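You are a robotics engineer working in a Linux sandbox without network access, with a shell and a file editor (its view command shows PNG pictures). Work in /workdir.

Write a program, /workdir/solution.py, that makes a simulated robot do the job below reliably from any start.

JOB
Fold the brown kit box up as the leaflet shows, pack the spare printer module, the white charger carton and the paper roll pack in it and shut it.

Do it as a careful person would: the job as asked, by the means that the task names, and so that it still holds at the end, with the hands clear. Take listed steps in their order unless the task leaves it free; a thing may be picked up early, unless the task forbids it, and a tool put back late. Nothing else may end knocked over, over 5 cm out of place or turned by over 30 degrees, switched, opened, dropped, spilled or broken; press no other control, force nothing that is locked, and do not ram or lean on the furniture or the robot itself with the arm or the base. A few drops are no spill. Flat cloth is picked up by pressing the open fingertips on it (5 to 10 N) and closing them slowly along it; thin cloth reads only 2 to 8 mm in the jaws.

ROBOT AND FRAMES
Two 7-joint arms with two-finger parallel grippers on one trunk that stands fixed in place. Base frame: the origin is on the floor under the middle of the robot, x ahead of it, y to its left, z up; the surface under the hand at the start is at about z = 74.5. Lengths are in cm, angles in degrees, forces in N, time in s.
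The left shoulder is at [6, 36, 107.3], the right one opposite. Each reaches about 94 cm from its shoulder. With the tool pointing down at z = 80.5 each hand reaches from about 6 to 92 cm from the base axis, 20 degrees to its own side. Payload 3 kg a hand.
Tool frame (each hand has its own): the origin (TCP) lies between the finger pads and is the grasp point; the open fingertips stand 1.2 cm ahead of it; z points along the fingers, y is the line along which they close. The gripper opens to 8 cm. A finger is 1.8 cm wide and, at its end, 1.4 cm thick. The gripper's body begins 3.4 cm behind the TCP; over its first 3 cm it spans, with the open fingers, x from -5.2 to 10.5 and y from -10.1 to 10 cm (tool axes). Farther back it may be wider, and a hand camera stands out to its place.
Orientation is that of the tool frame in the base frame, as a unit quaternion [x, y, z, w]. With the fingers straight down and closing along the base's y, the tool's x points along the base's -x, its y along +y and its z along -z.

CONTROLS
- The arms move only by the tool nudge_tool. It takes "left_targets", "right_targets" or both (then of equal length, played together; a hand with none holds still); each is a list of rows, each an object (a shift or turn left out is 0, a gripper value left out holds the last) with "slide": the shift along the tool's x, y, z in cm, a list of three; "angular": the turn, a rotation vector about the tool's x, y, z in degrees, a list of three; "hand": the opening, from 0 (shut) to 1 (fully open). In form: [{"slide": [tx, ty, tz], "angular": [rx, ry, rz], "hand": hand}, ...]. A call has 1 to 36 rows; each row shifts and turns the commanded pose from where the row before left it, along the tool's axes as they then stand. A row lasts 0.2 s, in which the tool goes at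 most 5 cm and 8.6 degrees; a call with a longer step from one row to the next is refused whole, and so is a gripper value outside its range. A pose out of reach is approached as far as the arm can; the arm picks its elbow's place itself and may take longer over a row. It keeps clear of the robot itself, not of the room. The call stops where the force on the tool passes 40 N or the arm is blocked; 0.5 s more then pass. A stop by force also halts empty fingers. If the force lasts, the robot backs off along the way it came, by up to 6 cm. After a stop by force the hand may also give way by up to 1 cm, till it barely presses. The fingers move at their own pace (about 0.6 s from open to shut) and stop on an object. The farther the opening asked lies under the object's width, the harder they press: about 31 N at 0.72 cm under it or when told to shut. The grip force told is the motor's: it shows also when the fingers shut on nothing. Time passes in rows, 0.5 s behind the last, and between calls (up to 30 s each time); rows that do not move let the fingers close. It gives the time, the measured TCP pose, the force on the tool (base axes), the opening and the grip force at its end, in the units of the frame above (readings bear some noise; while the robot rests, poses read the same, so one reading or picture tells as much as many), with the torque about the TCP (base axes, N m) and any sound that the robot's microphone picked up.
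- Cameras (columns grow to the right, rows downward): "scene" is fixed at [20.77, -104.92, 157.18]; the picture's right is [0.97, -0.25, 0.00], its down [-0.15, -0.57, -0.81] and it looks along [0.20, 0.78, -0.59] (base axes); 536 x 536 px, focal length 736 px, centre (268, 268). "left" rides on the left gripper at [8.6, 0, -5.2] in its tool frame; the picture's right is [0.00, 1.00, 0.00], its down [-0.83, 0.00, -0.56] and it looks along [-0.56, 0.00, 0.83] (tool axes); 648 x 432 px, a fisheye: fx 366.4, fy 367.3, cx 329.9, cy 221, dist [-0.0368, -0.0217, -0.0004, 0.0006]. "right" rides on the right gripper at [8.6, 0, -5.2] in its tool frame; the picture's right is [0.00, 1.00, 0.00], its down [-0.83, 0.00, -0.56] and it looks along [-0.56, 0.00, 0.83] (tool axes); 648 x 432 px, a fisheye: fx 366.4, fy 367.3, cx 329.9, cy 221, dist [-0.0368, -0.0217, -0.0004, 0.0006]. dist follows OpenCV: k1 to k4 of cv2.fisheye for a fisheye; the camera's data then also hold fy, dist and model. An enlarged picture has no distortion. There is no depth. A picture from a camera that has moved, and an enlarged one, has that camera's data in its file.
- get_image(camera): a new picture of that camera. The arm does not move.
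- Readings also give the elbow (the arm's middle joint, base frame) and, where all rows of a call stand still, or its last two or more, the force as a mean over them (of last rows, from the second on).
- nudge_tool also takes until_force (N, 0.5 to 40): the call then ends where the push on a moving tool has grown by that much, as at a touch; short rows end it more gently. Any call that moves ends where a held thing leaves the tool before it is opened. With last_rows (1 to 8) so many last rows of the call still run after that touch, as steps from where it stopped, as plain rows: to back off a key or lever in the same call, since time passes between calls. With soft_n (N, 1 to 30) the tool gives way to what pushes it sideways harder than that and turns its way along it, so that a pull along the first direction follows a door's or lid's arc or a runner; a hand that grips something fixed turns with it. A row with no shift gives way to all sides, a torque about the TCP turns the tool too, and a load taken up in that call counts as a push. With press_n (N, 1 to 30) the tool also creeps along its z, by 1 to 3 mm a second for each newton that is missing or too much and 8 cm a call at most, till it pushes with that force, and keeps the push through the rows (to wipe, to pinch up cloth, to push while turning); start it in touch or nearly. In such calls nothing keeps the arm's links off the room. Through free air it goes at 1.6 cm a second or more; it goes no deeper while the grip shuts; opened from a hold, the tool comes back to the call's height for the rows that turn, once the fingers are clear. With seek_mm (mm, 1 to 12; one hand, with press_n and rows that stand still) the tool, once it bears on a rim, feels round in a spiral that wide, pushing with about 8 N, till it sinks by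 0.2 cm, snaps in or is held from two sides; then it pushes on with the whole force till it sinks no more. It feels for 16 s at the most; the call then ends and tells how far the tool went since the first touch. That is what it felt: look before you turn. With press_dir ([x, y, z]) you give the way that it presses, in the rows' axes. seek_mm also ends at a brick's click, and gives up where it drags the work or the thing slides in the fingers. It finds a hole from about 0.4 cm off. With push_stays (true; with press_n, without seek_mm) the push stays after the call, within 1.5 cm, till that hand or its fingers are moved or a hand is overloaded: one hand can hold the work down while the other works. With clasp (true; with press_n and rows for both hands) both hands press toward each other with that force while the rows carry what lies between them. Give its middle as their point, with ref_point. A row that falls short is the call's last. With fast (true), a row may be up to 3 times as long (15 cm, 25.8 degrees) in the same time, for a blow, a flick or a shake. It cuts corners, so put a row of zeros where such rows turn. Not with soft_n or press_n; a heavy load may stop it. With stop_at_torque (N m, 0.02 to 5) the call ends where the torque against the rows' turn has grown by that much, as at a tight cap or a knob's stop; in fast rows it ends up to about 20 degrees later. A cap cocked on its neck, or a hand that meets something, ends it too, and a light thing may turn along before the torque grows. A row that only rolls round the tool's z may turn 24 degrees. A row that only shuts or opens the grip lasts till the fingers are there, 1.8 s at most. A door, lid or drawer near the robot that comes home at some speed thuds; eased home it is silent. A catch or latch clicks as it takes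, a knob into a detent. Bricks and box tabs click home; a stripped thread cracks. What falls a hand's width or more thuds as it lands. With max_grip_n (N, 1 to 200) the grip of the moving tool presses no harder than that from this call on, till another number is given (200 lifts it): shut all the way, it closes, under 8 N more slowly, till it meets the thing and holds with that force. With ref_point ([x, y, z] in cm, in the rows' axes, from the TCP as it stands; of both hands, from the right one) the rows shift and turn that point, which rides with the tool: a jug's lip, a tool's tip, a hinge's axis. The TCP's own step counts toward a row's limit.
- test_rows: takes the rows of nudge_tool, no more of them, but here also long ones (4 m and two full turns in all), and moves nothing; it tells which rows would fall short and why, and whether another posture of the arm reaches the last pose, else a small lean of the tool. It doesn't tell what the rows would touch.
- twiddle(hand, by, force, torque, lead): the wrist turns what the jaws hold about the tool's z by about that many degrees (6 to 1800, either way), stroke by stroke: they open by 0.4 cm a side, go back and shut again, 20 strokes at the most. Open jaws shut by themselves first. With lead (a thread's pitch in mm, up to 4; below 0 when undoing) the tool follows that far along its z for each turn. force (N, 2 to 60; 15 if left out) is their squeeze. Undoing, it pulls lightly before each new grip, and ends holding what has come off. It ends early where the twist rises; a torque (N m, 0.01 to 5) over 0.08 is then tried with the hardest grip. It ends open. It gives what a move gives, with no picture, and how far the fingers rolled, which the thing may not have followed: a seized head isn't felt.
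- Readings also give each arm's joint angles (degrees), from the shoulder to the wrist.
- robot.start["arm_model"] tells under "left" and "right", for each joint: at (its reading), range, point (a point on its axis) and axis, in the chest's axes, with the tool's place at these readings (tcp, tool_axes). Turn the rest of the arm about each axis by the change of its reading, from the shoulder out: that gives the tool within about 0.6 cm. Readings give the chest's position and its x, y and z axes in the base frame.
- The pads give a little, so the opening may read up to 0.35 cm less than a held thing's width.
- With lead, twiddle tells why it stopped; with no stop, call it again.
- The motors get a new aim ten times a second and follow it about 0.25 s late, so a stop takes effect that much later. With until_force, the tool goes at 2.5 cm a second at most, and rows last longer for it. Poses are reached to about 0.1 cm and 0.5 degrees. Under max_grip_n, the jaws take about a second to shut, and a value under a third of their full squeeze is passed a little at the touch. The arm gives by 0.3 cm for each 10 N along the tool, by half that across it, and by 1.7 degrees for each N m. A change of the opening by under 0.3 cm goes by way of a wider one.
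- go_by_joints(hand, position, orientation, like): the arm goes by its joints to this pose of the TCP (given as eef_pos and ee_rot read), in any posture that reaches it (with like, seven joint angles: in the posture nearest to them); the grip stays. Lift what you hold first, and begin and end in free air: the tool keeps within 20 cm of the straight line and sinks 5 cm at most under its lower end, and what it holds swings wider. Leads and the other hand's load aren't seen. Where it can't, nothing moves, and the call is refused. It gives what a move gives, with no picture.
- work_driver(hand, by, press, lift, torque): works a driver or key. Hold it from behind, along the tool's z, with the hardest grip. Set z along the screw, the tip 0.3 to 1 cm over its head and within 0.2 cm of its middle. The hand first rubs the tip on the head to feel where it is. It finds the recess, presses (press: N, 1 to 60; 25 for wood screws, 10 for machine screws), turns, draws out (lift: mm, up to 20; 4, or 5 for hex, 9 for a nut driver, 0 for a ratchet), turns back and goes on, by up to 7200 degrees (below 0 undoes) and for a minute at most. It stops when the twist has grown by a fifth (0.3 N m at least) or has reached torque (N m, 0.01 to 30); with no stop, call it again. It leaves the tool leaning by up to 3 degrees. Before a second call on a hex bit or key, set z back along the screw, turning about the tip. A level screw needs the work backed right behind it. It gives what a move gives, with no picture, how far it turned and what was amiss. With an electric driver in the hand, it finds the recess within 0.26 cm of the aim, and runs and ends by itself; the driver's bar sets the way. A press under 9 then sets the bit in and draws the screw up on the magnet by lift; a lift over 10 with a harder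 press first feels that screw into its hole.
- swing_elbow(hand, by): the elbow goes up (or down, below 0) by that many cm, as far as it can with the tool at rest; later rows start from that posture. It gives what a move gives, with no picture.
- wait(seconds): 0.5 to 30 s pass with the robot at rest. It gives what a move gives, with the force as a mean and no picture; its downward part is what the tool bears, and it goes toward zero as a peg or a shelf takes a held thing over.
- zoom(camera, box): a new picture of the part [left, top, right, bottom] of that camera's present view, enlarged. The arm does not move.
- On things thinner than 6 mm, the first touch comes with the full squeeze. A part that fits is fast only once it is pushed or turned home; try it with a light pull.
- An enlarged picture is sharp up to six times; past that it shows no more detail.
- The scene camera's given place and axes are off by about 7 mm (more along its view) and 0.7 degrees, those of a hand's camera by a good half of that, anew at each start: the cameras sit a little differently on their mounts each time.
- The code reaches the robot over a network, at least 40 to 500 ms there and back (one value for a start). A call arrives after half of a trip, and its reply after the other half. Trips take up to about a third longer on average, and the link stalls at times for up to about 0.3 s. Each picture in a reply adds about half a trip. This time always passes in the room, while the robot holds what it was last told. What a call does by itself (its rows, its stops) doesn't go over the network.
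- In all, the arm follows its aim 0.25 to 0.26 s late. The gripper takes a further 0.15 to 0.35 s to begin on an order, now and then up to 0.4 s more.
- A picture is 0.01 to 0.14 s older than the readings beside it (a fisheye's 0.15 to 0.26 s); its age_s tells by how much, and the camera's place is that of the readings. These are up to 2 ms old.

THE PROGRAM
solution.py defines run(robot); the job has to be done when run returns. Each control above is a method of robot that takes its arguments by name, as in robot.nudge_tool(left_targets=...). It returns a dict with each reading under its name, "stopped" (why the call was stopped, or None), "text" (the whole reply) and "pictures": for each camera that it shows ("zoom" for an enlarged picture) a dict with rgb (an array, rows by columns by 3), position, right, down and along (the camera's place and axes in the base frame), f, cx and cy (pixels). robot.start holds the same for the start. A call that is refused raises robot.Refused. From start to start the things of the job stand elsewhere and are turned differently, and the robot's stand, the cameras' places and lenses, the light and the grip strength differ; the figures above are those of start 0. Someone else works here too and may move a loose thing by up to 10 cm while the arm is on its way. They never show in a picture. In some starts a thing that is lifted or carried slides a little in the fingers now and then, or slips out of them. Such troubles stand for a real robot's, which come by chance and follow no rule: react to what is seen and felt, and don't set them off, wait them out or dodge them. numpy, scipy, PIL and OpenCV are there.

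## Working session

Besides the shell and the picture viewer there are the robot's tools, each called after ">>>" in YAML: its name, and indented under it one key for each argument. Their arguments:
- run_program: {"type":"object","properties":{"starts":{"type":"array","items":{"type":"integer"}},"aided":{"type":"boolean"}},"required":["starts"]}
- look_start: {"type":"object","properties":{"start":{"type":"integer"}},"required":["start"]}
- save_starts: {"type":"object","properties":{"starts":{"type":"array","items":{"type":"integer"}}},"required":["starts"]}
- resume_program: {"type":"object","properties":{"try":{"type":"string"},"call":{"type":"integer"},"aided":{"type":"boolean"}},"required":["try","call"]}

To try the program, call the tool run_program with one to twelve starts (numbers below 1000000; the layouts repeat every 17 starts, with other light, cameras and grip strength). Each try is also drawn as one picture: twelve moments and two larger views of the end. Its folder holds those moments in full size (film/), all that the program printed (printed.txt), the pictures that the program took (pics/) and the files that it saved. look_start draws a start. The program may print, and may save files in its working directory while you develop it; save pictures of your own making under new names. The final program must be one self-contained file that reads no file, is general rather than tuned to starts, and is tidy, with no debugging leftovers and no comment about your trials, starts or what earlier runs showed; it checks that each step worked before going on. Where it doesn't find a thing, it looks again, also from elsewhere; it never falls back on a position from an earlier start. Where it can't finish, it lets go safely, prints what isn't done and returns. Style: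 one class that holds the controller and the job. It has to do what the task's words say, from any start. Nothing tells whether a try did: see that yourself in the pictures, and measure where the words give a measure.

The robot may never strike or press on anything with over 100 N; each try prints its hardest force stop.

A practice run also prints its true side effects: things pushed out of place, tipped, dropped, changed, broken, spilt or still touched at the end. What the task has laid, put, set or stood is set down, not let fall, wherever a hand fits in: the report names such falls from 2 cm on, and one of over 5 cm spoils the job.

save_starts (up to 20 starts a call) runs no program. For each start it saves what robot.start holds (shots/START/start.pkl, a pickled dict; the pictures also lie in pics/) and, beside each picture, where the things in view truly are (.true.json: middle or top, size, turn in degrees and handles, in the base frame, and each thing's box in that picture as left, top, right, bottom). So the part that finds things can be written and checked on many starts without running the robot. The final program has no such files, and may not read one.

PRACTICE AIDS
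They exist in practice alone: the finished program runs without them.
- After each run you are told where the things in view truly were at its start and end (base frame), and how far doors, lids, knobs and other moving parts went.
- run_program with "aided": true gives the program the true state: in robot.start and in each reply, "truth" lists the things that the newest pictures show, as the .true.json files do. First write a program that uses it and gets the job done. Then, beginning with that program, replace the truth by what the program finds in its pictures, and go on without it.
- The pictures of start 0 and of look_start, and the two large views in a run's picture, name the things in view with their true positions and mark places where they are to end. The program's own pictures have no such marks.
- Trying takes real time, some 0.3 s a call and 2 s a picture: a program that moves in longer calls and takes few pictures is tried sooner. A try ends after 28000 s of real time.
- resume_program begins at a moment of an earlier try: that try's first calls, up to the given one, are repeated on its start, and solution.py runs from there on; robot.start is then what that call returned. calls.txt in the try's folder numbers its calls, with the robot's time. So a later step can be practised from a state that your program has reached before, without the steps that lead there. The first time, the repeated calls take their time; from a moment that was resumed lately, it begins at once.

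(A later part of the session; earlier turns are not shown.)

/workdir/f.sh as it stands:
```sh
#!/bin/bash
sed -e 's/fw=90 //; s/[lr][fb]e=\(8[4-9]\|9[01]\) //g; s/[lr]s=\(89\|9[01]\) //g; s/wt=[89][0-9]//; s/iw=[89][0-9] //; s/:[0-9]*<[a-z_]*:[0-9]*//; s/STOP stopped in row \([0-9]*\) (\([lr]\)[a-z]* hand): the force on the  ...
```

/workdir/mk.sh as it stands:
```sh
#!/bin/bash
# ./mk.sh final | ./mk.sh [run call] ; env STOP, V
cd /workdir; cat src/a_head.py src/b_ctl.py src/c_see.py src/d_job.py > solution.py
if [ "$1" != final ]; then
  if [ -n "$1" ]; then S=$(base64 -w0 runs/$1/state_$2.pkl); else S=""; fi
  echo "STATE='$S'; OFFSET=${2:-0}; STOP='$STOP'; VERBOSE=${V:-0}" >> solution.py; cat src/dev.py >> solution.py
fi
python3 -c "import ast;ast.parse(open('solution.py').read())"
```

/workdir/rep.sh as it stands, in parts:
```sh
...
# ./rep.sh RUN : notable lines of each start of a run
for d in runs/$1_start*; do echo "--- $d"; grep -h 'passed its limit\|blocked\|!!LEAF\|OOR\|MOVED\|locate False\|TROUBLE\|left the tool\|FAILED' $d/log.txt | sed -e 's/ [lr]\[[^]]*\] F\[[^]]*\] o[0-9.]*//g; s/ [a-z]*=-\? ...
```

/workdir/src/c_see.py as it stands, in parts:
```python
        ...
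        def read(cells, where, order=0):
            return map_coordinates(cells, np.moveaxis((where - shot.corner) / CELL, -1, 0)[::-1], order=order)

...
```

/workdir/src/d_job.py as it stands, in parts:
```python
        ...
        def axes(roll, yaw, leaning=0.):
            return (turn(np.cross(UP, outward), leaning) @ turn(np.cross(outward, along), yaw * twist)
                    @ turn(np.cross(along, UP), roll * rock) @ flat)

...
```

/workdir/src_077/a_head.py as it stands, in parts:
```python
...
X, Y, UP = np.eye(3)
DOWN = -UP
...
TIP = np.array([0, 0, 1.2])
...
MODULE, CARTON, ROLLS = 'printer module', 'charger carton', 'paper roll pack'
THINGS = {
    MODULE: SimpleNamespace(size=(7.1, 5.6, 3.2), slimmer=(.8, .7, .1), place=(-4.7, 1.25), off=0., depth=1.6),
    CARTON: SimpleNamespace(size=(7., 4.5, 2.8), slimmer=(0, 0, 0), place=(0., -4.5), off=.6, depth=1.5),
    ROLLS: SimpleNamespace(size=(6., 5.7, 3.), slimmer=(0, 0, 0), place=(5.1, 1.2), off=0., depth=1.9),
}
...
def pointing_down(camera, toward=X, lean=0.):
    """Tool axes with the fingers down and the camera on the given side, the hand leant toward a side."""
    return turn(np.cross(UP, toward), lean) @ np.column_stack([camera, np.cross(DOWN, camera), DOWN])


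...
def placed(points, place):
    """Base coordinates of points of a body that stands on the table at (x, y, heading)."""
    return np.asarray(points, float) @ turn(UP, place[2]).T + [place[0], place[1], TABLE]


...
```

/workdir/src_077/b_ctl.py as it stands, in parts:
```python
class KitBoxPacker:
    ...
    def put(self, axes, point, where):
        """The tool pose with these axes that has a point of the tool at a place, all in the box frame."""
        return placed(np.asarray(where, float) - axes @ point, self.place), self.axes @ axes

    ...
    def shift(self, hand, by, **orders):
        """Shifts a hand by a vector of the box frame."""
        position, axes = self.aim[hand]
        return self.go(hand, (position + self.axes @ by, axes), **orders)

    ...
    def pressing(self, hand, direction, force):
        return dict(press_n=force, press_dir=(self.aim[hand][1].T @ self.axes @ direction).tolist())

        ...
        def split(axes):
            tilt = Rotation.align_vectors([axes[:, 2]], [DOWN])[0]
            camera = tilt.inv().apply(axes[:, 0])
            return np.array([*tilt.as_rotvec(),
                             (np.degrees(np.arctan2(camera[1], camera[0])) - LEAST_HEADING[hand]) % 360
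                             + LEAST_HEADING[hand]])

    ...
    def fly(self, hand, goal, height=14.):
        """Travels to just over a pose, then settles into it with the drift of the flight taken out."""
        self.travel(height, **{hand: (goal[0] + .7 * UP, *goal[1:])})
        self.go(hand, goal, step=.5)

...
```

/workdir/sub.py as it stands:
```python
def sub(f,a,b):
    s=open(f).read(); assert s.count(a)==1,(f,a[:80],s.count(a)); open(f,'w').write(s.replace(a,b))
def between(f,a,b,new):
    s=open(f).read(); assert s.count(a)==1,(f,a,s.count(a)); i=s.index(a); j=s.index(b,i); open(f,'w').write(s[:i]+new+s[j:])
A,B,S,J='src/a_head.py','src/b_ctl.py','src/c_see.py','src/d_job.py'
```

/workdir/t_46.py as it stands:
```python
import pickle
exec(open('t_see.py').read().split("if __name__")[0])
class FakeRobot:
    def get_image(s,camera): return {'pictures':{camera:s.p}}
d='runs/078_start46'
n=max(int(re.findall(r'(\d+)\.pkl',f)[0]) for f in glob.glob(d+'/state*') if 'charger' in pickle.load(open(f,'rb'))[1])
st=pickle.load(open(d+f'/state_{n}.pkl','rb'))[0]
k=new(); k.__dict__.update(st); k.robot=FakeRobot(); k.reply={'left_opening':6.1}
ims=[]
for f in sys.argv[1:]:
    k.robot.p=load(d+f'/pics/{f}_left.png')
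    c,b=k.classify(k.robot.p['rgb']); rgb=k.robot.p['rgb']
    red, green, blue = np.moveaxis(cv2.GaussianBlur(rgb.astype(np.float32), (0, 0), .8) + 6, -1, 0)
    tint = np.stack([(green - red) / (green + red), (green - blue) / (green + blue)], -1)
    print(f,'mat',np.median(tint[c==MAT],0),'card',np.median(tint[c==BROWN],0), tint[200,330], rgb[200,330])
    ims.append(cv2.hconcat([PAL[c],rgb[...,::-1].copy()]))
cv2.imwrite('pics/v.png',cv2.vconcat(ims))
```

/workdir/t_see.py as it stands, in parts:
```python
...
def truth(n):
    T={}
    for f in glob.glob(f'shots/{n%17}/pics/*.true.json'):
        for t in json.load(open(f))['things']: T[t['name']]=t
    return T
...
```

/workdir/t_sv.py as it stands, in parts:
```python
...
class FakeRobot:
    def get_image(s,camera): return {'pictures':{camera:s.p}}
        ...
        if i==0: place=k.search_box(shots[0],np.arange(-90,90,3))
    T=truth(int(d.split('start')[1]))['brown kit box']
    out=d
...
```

View /workdir/pics/v.png

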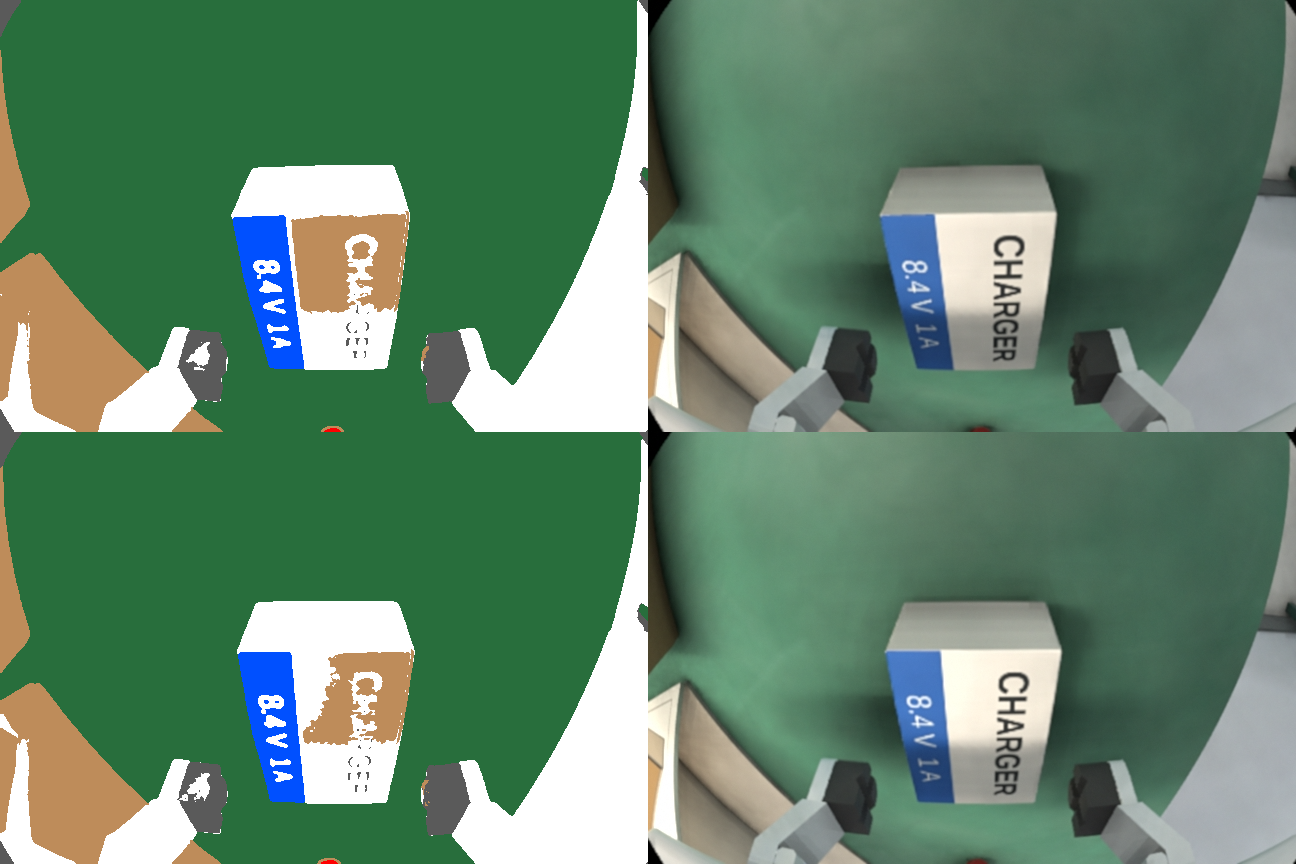

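```bash
cd /workdir; cat > t_tint.py <<'EOF'
exec(open('t_see.py').read().split("if __name__")[0])
for d in sorted(glob.glob('runs/07[378]_start*')):
  out=d[5:]
  for hand in ('left','right'):
    fs=[f for f in sorted(glob.glob(d+f'/pics/*_{hand}.png')) if '/000' not in f]
    R=[]
    for f in fs:
        rgb=cv2.imread(f)[::2,::2,::-1]
        red, green, blue = np.moveaxis(cv2.GaussianBlur(rgb.astype(np.float32), (0, 0), .5) + 6, -1, 0)
        tint = np.stack([(green - red) / (green + red), (green - blue) / (green + blue)], -1)
        bright = (red + green + blue) / 3
        on_mat = (tint[..., 0] > .08) & (tint[..., 1] > 0) & (bright > 35)
        on_card = (tint[..., 0] < -.03) & (tint[..., 1] > .07) & (tint[..., 1] < .25) & (bright > 50)
        if on_card.sum()>1000: R.append([*np.median(tint[on_mat],0),*np.median(tint[on_card],0),on_card.sum()*4])
    R=np.array(R); first=R[0]; dev=R[:,:4]-first[:4]
    out+=f' {hand[0]} m{np.round(first[:2]*100).astype(int)} c{np.round(first[2:4]*100).astype(int)} lo{np.round(dev.min(0)*100).astype(int)} hi{np.round(dev.max(0)*100).astype(int)}'
  print(out)
EOF
python3 t_tint.py
```

```text
073_start22 l m[20  6] c[-7 12] lo[ 0  0 -2 -1] hi[1 1 3 2] r m[20  7] c[-8 12] lo[-1  0 -2  0] hi[0 0 0 2]
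073_start31 l m[21  8] c[-7 12] lo[-1 -1 -1  0] hi[0 0 0 3] r m[21  7] c[-6 12] lo[ 0  0 -2  0] hi[1 1 0 2]
073_start32 l m[19  7] c[-7 12] lo[-1  0 -2 -1] hi[1 1 3 2] r m[20  7] c[-8 12] lo[ 0  0 -2  0] hi[1 1 0 2]
073_start33 l m[23  3] c[-5  8] lo[ 0  0 -2  0] hi[1 1 1 3] r m[21  5] c[-7  9] lo[-1 -1 -2  0] hi[0 0 0 2]
073_start34 l m[15 12] c[-12  17] lo[ 0  0 -2 -9] hi[1 0 7 2] r m[23  7] c[-5 12] lo[-1  0 -2  0] hi[0 0 0 2]
073_start35 l m[19  8] c[-7 13] lo[ 0  0 -1 -1] hi[1 1 4 3] r m[19  9] c[-9 13] lo[-1  0 -1  0] hi[0 0 0 2]
077_start36 l m[17  9] c[-8 14] lo[ 0  0 -1 -1] hi[2 1 4 3] r m[15 12] c[-11  16] lo[ 0  0 -2  0] hi[1 1 0 2]
077_start37 l m[17  9] c[-10  15] lo[-1 -1 -2  0] hi[0 0 3 3] r m[20  8] c[-7 13] lo[ 0  0 -2  0] hi[1 0 0 2]
077_start38 l m[19  8] c[-9 13] lo[ 0  0 -2  0] hi[1 1 1 3] r m[20  8] c[-9 13] lo[-1  0 -2  0] hi[0 0 0 2]
077_start39 l m[21  6] c[-6 12] lo[-1  0 -2 -1] hi[1 0 2 2] r m[19  8] c[-9 13] lo[-1  0 -2  0] hi[0 0 0 2]
077_start40 l m[18  7] c[-10  11] lo[-1 -1 -1  0] hi[0 0 2 4] r m[21  5] c[-6 10] lo[ 0  0 -2  0] hi[1 1 0 3]
077_start41 l m[20  5] c[-8 10] lo[-1  0 -2 -1] hi[1 1 3 2] r m[22  6] c[-6 11] lo[-1  0 -2  0] hi[0 0 0 2]
077_start42 l m[21  2] c[-7  7] lo[ 0  0 -2  0] hi[2 1 3 3] r m[24  3] c[-4  8] lo[-1  0 -2  0] hi[0 0 0 2]
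077_start43 l m[18 10] c[-8 15] lo[0 0 0 0] hi[1 1 0 0] r m[20 12] c[-8 16] lo[0 0 0 0] hi[0 0 0 0]
078_start43 l m[18 10] c[-8 15] lo[ 0  0 -1  0] hi[1 1 3 3] r m[20 12] c[-8 16] lo[-1 -1 -1  0] hi[0 0 0 2]
078_start44 l m[20  5] c[-7 10] lo[ 0  0 -2 -1] hi[2 1 1 4] r m[23  6] c[-6 10] lo[-1  0 -2  0] hi[0 0 0 3]
078_start45 l m[20  7] c[-8 13] lo[-1  0 -2 -1] hi[1 1 0 2] r m[21  9] c[-7 13] lo[-1  0 -2  0] hi[0 0 0 2]
078_start46 l m[17 10] c[-10  15] lo[ 0  0 -1 -7] hi[2 1 6 3] r m[22  8] c[-6 13] lo[-1  0 -2  0] hi[0 1 0 2]
078_start47 l m[19  6] c[-8 11] lo[-1  0 -1  0] hi[2 1 3 4] r m[22  6] c[-6 10] lo[ 0  0 -2  0] hi[0 0 0 3]
078_start48 l m[23  5] c[-5  9] lo[-1 -1 -1  0] hi[0 0 0 2] r m[22  5] c[-6  9] lo[ 0  0 -2  0] hi[2 1 0 3]
078_start49 l m[17  9] c[-10  14] lo[-1  0 -1 -1] hi[1 1 4 4] r m[19  9] c[-8 13] lo[ 0  0 -1  0] hi[1 0 0 2]
078_start50 l m[22  4] c[-6  9] lo[ 0  0 -2  0] hi[1 1 2 3] r m[23  3] c[-5  8] lo[-1 -1 -2  0] hi[0 0 0 2]
```

```bash
cd /workdir; cat > /tmp/p.py <<'EOF'
exec(open('sub.py').read())
between(S,"        on_mat = (tint[..., 0] > .08)","        grey = ","""        on_mat = (tint[..., 0] > .09) & (tint[..., 1] > -.06) & (bright > 35)
        mat = np.median(tint[on_mat], 0) if on_mat.sum() > 2000 else np.array([.2, .08])
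        card = mat + [-.28, .055]  # a camera's colour cast shifts all tints alike
""")
EOF
python3 /tmp/p.py; python3 t_46.py 385 406; for s in 078_start47 078_start48 077_start41 078_start49 078_start43; do echo $s; awk '/== shut/,0' runs/$s/log.txt | grep -A9 "shut:13[56][0-9]" | grep -v "shoot\|untwist" | tail -17 | head -8 | W=190 ./f.sh | sed 's/box\[\([^]]*\)\]/b\1/'; done
```

```text
385 mat [0.18 0.1 ] card [-0.04  0.18] [0.01 0.03] [154 159 148]
406 mat [0.18 0.1 ] card [-0.04  0.18] [0.01 0.03] [165 169 159]
078_start47
 locate True [50.56 -1.99 -2.54] share 0.99 fw=91 bw=91 l=59 f=60 ns=90 nw=91 nbe=85 nfe=90 fs=90 fw=95 fbe=85 ffe=89
#365 841 push_lid r[ 2.78 -4.95 8.72] F[-2.1 -1.1 2.3] o5.91 b0. 0.2 0.1 -0 bw=90 llw=94 l=58 lf=54 rlw=91 
#366 843 shut l[-2.33 6.33 16.92] F[-0.6 -0.4 -0.1] o3.98 b0. 0.3 0.1 -0 bw=90 llw=93 l=57 lf=54 rlw=91 
#367 845 shut l[-1.81 7. 11.57] F[1. 0.8 0.3] o3.98 b0. 0.2 0.1 -0 bw=90 llw=93 l=66 lf=63 rlw=91 
#368 846 shut r[ 2.84 -5.62 9.83] F[ 0.2 0.3 -0.4] o5.95 b0. 0.2 0.1 -0 bw=90 llw=93 l=66 lf=63 rlw=91 
#369 849 shut r[ 2.96 -11.06 4.69] F[ 0.1 -0.7 0.2] o5.95 b0. 0.2 0.1 -0 bw=90 llw=93 l=66 lf=63 rlw=91 
#370 851 shut r[ 2.92 -9.39 4.63] F[ 0.6 0.5 -0.7] o5.95 b0. 0.2 0.1 -0 bw=90 llw=93 l=66 lf=63 rlw=91 
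#371 856 shut l[-1.91 5.19 8.19] F[-0.2 2.7 1.8] o4.1 b-0.1 0.3 0.1 1 bw=86 llw=93 l=80 lf=105 rlw=91 
078_start48
 locate True [50.27 -1.99 -3.72] share 0.91 bw=91 l=50 f=61 ns=90 nw=93 nbe=85 nfe=90 fs=91 fw=93 fbe=84 ffe=89
#313 801 push_lid r[ 2.99 -4.91 8.95] F[-0.8 -0.7 1.7] o6.01 b-0.2 0.1 0.1 -0 bw=90 llw=92 l=57 lf=56 rlw=92 
#314 802 shut l[-1.8 6.26 17.14] F[-0.1 -0. -0.3] o4.01 b-0.2 0.1 0.1 -0 bw=90 llw=92 l=57 lf=56 rlw=92 
#315 805 shut l[-2.07 6.86 11.23] F[1.3 1. 0.8] o4.02 b-0.2 0.1 0.1 -0 bw=90 llw=92 l=66 lf=65 rlw=92 
#316 807 shut r[ 2.94 -5.57 10.1 ] F[ 0.6 0. -0.1] o6.0 b-0.2 0.1 0.1 -0 bw=90 llw=92 l=66 lf=65 rlw=92 
#317 810 shut r[ 3. -10.97 4.71] F[ 0.2 0.2 -1.2] o6.0 b-0.2 0.1 0.1 -0 bw=90 llw=92 l=66 lf=66 rlw=92 
#318 811 shut r[ 2.93 -9.39 4.92] F[-0.2 0.1 0.8] o6.0 b-0.2 0.1 0.1 -0 bw=90 llw=92 l=66 lf=66 rlw=92 
#319 816 shut l[-1.99 5.27 8.19] F[0.4 2.1 1. ] o4.09 b-0.2 0.1 0.1 -0 bw=90 llw=92 l=76 lf=107 rlw=92 
077_start41
#361 938 shut r[ 3.02 -11.04 4.73] F[-0.3 0.7 -0.9] o6.0 b-0.2 0.1 0.1 -0 bw=90 llw=93 l=67 lf=64 rlw=93 
#362 940 shut r[ 2.98 -9.38 4.77] F[0.3 0.4 0.1] o6.0 b-0.2 0.1 0.1 -0 bw=90 llw=93 l=66 lf=65 rlw=93 
#363 945 shut l[-1.9 5.22 8.27] F[1.3 2.4 1.6] o4.02 b-0.2 0.1 0.1 -0 bw=89 llw=93 l=77 lf=106 rlw=93 
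#364 947 shut l[-1.82 5.01 8.97] F[ 0.5 -1.1 1. ] o3.97 b-0.2 0.2 0.1 -0 bw=86 fw=89 llw=93 l=80 lf=93 rlw=93 STOP stopped in row 6 (left hand): the held thing left the tool; the command
#365 949 shut l[-2.01 4.85 8.43] F[ 0.2 -0.1 2.1] o3.96 b-0.2 0.2 0.1 -0 bw=87 fw=89 llw=93 l=84 lf=92 rlw=93 
#366 951 shut l[-2.02 4.89 6.47] F[-0.5 1. 5.2] o3.97 b-0.2 0.2 0.1 -0 bw=88 llw=93 l=94 lf=85 rlw=92 
#367 954 shut l[-2.03 4.78 10.33] F[ 0.3 -0.8 -0.1] o3.96 b-0.2 0.2 0.1 -0 bw=88 llw=92 l=94 lf=85 rlw=92 
#368 956 shut r[ 2.97 -12.44 4.72] F[-0.6 0.4 -0.1] o6.0 b-0.2 0.2 0.1 -0 bw=88 llw=92 l=94 lf=85 rlw=92 
078_start49
 locate True [50.12 -1.78 -3.67] share 0.91 bw=91 l=48 f=63 ns=91 nw=93 nbe=85 nfe=90 fs=91 fw=94 fbe=84 ffe=89
#382 945 push_lid r[ 2.92 -4.97 8.89] F[-0.7 -1. 2.1] o5.98 b-0.1 0.1 0.1 1 bw=90 llw=93 l=56 lf=58 rlw=93 
#383 947 shut l[-2.09 6. 16.99] F[-0.2 0.3 0.3] o4.02 b-0.1 0.1 0.1 1 bw=90 llw=93 l=56 lf=58 rlw=93 
#384 950 shut l[-1.95 7.13 11.25] F[ 0.1 -0.7 -0.1] o4.04 b-0.1 0.1 0.1 1 bw=90 llw=93 l=65 lf=65 rlw=93 
#385 951 shut r[ 2.96 -5.74 10.12] F[ 0.4 -0.3 -0.1] o5.98 b-0.1 0.1 0.1 1 bw=90 llw=93 l=65 lf=65 rlw=93 
#386 954 shut r[ 2.82 -11.18 4.74] F[ 0. -0.6 -0.9] o5.98 b-0.1 0.1 0.1 1 bw=90 llw=93 l=65 lf=65 rlw=93 
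#387 956 shut r[ 3.23 -9.31 4.92] F[ 0.3 -1.3 -0.4] o5.98 b-0.1 0.1 0.1 1 bw=90 llw=93 l=65 lf=65 rlw=93 
#388 960 shut l[-1.98 5.24 8.28] F[-0.9 2.5 1.5] o4.04 b-0.1 0.1 0.1 1 bw=90 llw=93 l=76 lf=107 rlw=93 
078_start43
 locate True [50.31 -1.8 -3.59] share 0.99 fw=89 bw=91 l=56 f=60 ns=89 nw=93 nbe=85 nfe=90 fs=90 fw=93 fbe=84 ffe=89
#351 806 push_lid r[ 2.75 -4.96 9. ] F[-1.8 -0.5 2.5] o6.01 b-0.1 0.1 0.1 -0 bw=90 llw=91 l=55 lf=55 rlw=93 
#352 808 shut l[-2.12 6.32 16.83] F[-0.7 0.1 0.3] o3.98 b-0.1 0.1 0.1 -0 bw=90 llw=91 l=55 lf=55 rlw=93 
#353 810 shut l[-1.94 6.92 11.53] F[0.8 1.6 0.6] o3.98 b-0.1 0.1 0.1 -0 bw=90 llw=91 l=65 lf=64 rlw=93 
#354 812 shut r[ 2.84 -5.66 10.12] F[-0.6 0.7 0.1] o5.99 b-0.1 0.1 0.1 -0 bw=90 llw=91 l=65 lf=65 rlw=93 
#355 814 shut r[ 2.88 -11.17 4.74] F[ 1.1 -1.1 0.4] o5.99 b-0.1 0.1 0.1 -0 bw=90 llw=91 l=65 lf=66 rlw=93 
#356 816 shut r[ 3. -9.33 4.87] F[ 0. -2.3 -0.6] o6.01 b-0.1 0.1 0.1 1 bw=90 llw=91 l=64 lf=67 rlw=93 
#357 821 shut l[-1.89 5.23 8.24] F[0.7 4. 2.2] o4.06 b-0.1 0.1 0.1 1 bw=89 llw=91 l=77 lf=107 rlw=93 
```

```bash
cd /workdir; for f in runs/0{67,68,69,70,71,72,73,77,78}_start*/log.txt; do grep -H "pick:\|set_down:" $f | grep "left the tool\|MOVED" | sed -e 's/runs\///; s/\/log.txt//; s/ F\[[^]]*\]//; s/box\[[^]]*\] -\?[0-9]*//; s/ [a-z]*=-\?[0-9]*//g; s/STOP stopped in row \([0-9]*\).*left the tool[^!MH]*/SLIP\1 /; s/  */ /g' | cut -c1-150; done; echo; for f in runs/0{67,68,69,70,71,72,73,77,78}_start*/log.txt; do grep -H "MOVED.*box" $f | cut -c1-60; done | head
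```

```text
068_start6:#35 68 pick:742<clear_the_way:801 l[ 2.97 26.76 5.68] o6.09 MOVED r carton[ 7.2 -0.5 0. ]t0
068_start6:#36 69 pick:742<clear_the_way:801 l[ 2.68 26.66 5.06] o6.09 MOVED r carton[ 1.6 -0.1 0. ]t0
069_start6:#35 66 pick:764<clear_the_way:823 l[25.27 11.67 6.28] o7.19 MOVED r module[-1.6 6.6 0. ]t0
069_start6:#36 68 pick:764<clear_the_way:823 l[24.88 11.71 5.44] o7.19 MOVED r module[-0.7 2.4 0. ]t0
070_start13:#39 74 set_down:815<put_aside:853 l[21.1 33.04 6.73] o2.57 SLIP7 MOVED r module[ 2.6 8.3 -4.1]t0
070_start8:#306 753 pick:794<pack:1252 l[ 6.27 17.18 5.92] o6.11 MOVED r carton[3.5 4.6 0. ]t0
071_start13:#283 687 pick:821<pack:1271 l[19.12 13.38 9.22] o5.64 MOVED r module[-0.2 0.7 0.8]t36
071_start13:#284 688 set_down:830<pack:1273 l[19.13 13.37 9.21] o2.87 SLIP1 MOVED r module[ 0. 6.5 -0.8]t180
072_start22:#269 650 pick:812<pack:1272 l[11.05 17.75 6.61] o7.19 MOVED r module[ 4.5 -3.2 0. ]t0
072_start22:#270 651 pick:812<pack:1272 l[11.1 17.45 5.22] o7.19 MOVED r module[ 1. -0.6 0. ]t0
073_start22:#23 44 set_down:842<put_aside:880 l[14.39 28.71 6.84] o2.93 SLIP9 MOVED r module[ 0.1 0.5 -4.2]t0
073_start32:#39 68 set_down:842<put_aside:880 l[19.64 29.19 6.48] o2.09 SLIP10 MOVED oll pack[ 6.6 3.1 -4. ]t0
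073_start32:#371 814 set_down:841<pack:1281 l[13.66 14.61 8.72] o5.09 MOVED oll pack[-7. -1.1 -6.4]t0
073_start32:#372 815 set_down:842<pack:1281 l[13.07 13.58 8.91] o2.7 SLIP3 
073_start34:#16 34 pick:821<put_aside:879 l[23.12 24.09 5.9 ] o7.21 MOVED r module[6.3 0.6 0. ]t0
073_start34:#17 35 pick:821<put_aside:879 l[23.05 24.12 5.44] o7.21 MOVED r module[1.2 0. 0. ]t0
077_start37:#279 673 pick:821<pack:1283 l[ 0.26 18.04 5.7 ] o6.02 MOVED r carton[-5.6 -0.6 0. ]t0
077_start37:#280 674 pick:821<pack:1283 l[ 0.56 17.88 5.06] o6.02 MOVED r carton[-2.9 -0.5 0. ]t0
078_start44:#33 63 pick:830<put_aside:888 l[-8.74 22.77 5.66] o7.29 MOVED oll pack[7. 0.6 0. ]t0
078_start44:#333 754 pick:839<pack:1292 l[-18.62 17.4 8.61] o2.45 SLIP4 
078_start47:#18 36 pick:830<put_aside:888 l[-1.06 25.9 5.56] o6.12 MOVED r carton[5. 4.7 0. ]t0

runs/068_start4/log.txt:#73 152 carry:1058<slide:821 l[-9.48
runs/068_start4/log.txt:#187 433 carry:1058<fold_back_wall:1
runs/068_start4/log.txt:#229 542 carry:1058<fold_flap:1159 l
runs/068_start5/log.txt:#34 68 lead:843<<genexpr>:853 l[-10.
runs/068_start5/log.txt:#35 70 lead:843<<genexpr>:853 l[-10.
runs/068_start5/log.txt:#37 75 look:620<look_at_box:631 l[-1
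runs/068_start5/log.txt:#45 88 lead:843<<genexpr>:853 l[-10.
runs/068_start5/log.txt:#46 90 lead:843<<genexpr>:853 l[-10.
runs/068_start5/log.txt:#75 160 carry:1058<slide:821 l[-9.52
runs/068_start5/log.txt:#189 440 carry:1058<fold_back_wall:1
```

```bash
cd /workdir
cat x.sh; grep "==" runs/078_start49/log.txt | tail -5; cat > x1.py <<'EOF'
def exp(job):
    T=lambda n:[ (np.round(job.axes.T@(np.array(t['centre'])-placed((0,0,0),job.place)),1),t['yaw'],t['tilt']) for k,t in job.robot.truth.items() if n in k]
    for name,way,force in ((MODULE,Y,3),(ROLLS,Y,3),(CARTON,-X,3),(MODULE,-Y,6),(ROLLS,-Y,6)):
        th=THINGS[name]; c=T(name)[0][0]
        job.fly('left',(*job.put(pointing_down(-X),TIP,(c[0],c[1],4.5)),0))
        job.shift('left',2*DOWN,step=.3,until_force=2)
        job.shift('left',1.5*way,step=.25,rest=1,**job.pressing('left',DOWN,force))
        f=job.force('left')
        job.shift('left',3*UP,step=1); job.robot.get_image(camera='left')
        print(name,way,force,f,T(name)[0][0]-c,T(name),np.round(job.axes.T@(np.array(job.robot.truth['brown kit box']['centre'])-placed((0,0,0),job.place)),1))
EOF
```

```text
#!/bin/bash
# ./x.sh RUN CALL file : dev build whose job is the function exp(job) of the file
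./mk.sh $1 $2; cat $3 >> solution.py; cat >> solution.py <<'F'
def run(robot):
    global FIRST
    spy=Spy(robot); job=spy.owner=Dev(spy)
    state,FIRST=pickle.loads(base64.b64decode(STATE)); job.__dict__.update(state)
    exp(job)
F
== fold the near wing at 291
== pack the printer module at 306
== pack the charger carton at 327
== pack the paper roll pack at 343
== shut the lid at 360
```

```bash
cd /workdir; ./x.sh 078_start49 360 x1.py; tail -3 runs/078_start49/calls.txt | cut -c1-150; grep -n "^ *36[01] \|^ *359 " runs/078_start49/calls.txt | cut -c1-150
```

```text
395 977.5 s go_by_joints
396 977.8 s get_image
397 982.2 s nudge_tool
359:359 877.6 s nudge_tool
360:360 877.9 s get_image
361:361 882.4 s nudge_tool
```

>>> resume_program:
  try: "078_start49"
  call: 360
  aided: true

```text
start 49: the program ran to its end; ended at 928 s after 30 calls; force stops 0; side effects: none; picture: runs/079_start49/film.png
truly, at the start (base frame, cm): brown kit box middle [48.7, -27.6, 74.6], turned -161.0 degrees; spare printer module middle [49.4, 13.0, 76.1], turned -84.0 degrees; brown kit box inside top [48.8, -27.8, 74.8], turned -161.0 degrees; white charger carton middle [36.3, 11.8, 75.9], turned 168.0 degrees; paper roll pack middle [39.9, -1.5, 76.0], turned 148.0 degrees; brown kit box back wall middle [52.1, -37.5, 74.6], turned to -0.0 degrees (shut 90.0, open 0.0); marker pen middle [81.8, 7.0, 75.4], turned 160.0 degrees; brown kit box lid middle [55.3, -46.9, 74.6], turned to 0.0 degrees (shut 90.0, open 0.0); brown kit box left back ear middle [63.6, -33.5, 74.6], turned to 0.0 degrees (shut 90.0, open 0.0); brown kit box left lid wing middle [66.0, -43.6, 74.6], turned to 0.0 degrees (shut 90.0, open 0.0); brown kit box right back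 ear middle [40.5, -41.4, 74.6], turned to 0.0 degrees (shut 90.0, open 0.0); brown kit box left side middle [60.3, -23.7, 74.6], turned to 0.0 degrees (shut 90.0, open 0.0); leaflet middle [77.9, -22.2, 87.8], turned -89.0 degrees; brown kit box right lid wing middle [44.8, -50.8, 74.6], turned to 0.0 degrees (shut 90.0, open 0.0); brown kit box lid flap middle [58.3, -55.9, 74.6], turned to 0.0 degrees (shut 90.0, open 0.0); brown kit box left front ear middle [56.9, -13.7, 74.6], turned to -0.0 degrees (shut 90.0, open 0.0)
truly, at the end (base frame, cm): brown kit box middle [49.9, -1.6, 74.6], turned 176.0 degrees; spare printer module middle [45.5, -0.4, 76.4], turned -4.0 degrees; brown kit box inside top [49.9, -1.8, 74.8], turned 176.0 degrees; white charger carton middle [48.0, -5.8, 76.2], turned 176.0 degrees; paper roll pack middle [54.9, -1.1, 76.3], turned 87.0 degrees; brown kit box left side middle [59.5, -2.3, 77.2], turned to 89.9 degrees (shut 90.0, open 0.0); brown kit box wall top middle [50.4, 6.0, 79.8], turned to 85.2 degrees (shut 90.0, open 0.0); brown kit box inner wall middle [50.3, 5.6, 77.3], turned to 93.9 degrees (shut 90.0, open 0.0); brown kit box front wall middle [50.4, 6.3, 77.2], turned to 89.5 degrees (shut 90.0, open 0.0); brown kit box left back ear middle [56.2, -9.8, 77.2], turned to 86.0 degrees (shut 90.0, open 0.0); brown kit box right front ear middle [43.7, 6.4, 77.2], turned to 89.6 degrees (shut 90.0, open 0.0); brown kit box back wall middle [49.2, -12.1, 74.7], turned to 0.0 degrees (shut 90.0, open 0.0); brown kit box right back ear middle [42.6, -8.7, 77.2], turned to 90.4 degrees (shut 90.0, open 0.0); brown kit box right side middle [40.3, -1.0, 77.2], turned to 90.3 degrees (shut 90.0, open 0.0); brown kit box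 left lid wing middle [57.6, -22.7, 77.3], turned to 92.8 degrees (shut 90.0, open 0.0); brown kit box lid middle [48.5, -22.0, 75.4], turned to 5.5 degrees (shut 90.0, open 0.0)
truly, parts that move: brown kit box back wall turns from 90 (shut) to 0 (open) degrees: -0 at the start, -7 to 90.6 on the way, 0 at the end; brown kit box lid turns from 90 (shut) to 0 (open) degrees: 0 at the start, -0.5 to 26.8 on the way, 5.5 at the end; brown kit box left back ear turns from 90 (shut) to 0 (open) degrees: 0 at the start, -55 to 152.4 on the way, 86 at the end; brown kit box left lid wing turns from 90 (shut) to 0 (open) degrees: 0 at the start, 0 to 163.9 on the way, 92.8 at the end; brown kit box right back ear turns from 90 (shut) to 0 (open) degrees: 0 at the start, -54.2 to 160.1 on the way, 90.4 at the end; brown kit box left side turns from 90 (shut) to 0 (open) degrees: 0 at the start, 0 to 154.3 on the way, 89.9 at the end; brown kit box right lid wing turns from 90 (shut) to 0 (open) degrees: 0 at the start, 0 to 163.2 on the way, 92.6 at the end; brown kit box lid flap turns from 90 (shut) to 0 (open) degrees: 0 at the start, 0 to 118.8 on the way, 60.8 at the end
printer module [0. 1. 0.] 3 [-0.2  0.   2.1] [0.2 0.9 0.3] [(array([-4.4,  1.8,  2.2]), -4.0, 26)] [ 0.1 -0.   0.1]
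paper roll pack [0. 1. 0.] 3 [-1.   0.   5.3] [0.  1.3 0. ] [(array([5. , 2.3, 1.8]), 87.0, 0)] [ 0.1 -0.   0.1]
charger carton [-1. -0. -0.] 3 [2.3 0.8 2.7] [-1.3  0.   0. ] [(array([-1.6, -4.4,  1.7]), 176.0, 0)] [ 0.1 -0.   0.1]
printer module [-0. -1. -0.] 6 [ 0.7 -0.1  3. ] [ 0.  -0.9 -0.3] [(array([-4.4,  0.9,  1.9]), -4.0, 0)] [ 0.1 -0.   0.1]
paper roll pack [-0. -1. -0.] 6 [0.2 4.1 7.3] [ 0.  -1.5  0. ] [(array([5. , 0.8, 1.8]), 87.0, 0)] [ 0.1 -0.   0.1]
```

```bash
cd /workdir; python3 - <<'EOF'
import cv2,glob,re
fs=sorted(glob.glob('runs/079_start49/pics/*_left.png')); print(fs)
ims=[cv2.imread(f) for f in (fs[-5],fs[-2])]
g=sorted(glob.glob('runs/078_start49/pics/*_left.png'))
ims+=[cv2.imread(g[-11]),cv2.imread(g[-10])]
cv2.imwrite('pics/v.png',cv2.resize(cv2.vconcat([cv2.hconcat(ims[:2]),cv2.hconcat(ims[2:])]),None,fx=.85,fy=.85,interpolation=cv2.INTER_AREA))
EOF
grep -h -A12 '"spare printer module"' shots/0/pics/000_scene.true.json | tr -d ' \n' | cut -c1-300
```

```text
['runs/079_start49/pics/413_left.png', 'runs/079_start49/pics/419_left.png', 'runs/079_start49/pics/426_left.png', 'runs/079_start49/pics/432_left.png', 'runs/079_start49/pics/438_left.png', 'runs/079_start49/pics/444_left.png']
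{"time_s":0.0,"things":[{"name":"brownkitbox","centre":[42.0,-9.6,74.6],"size":[19.3,15.8,0.3],"yaw":175.0,"tilt":0,"foot_top_z":[74.5,74.8],"box":[185,285,308,356]},{"name":"spareprintermodule","centre":[67.0,12.7,76.1],"size":[7.1,5.6,3.2],"yaw":109.0,"tilt":0,"foot_top_z":[74.5,77.7],"box":[318,2
```

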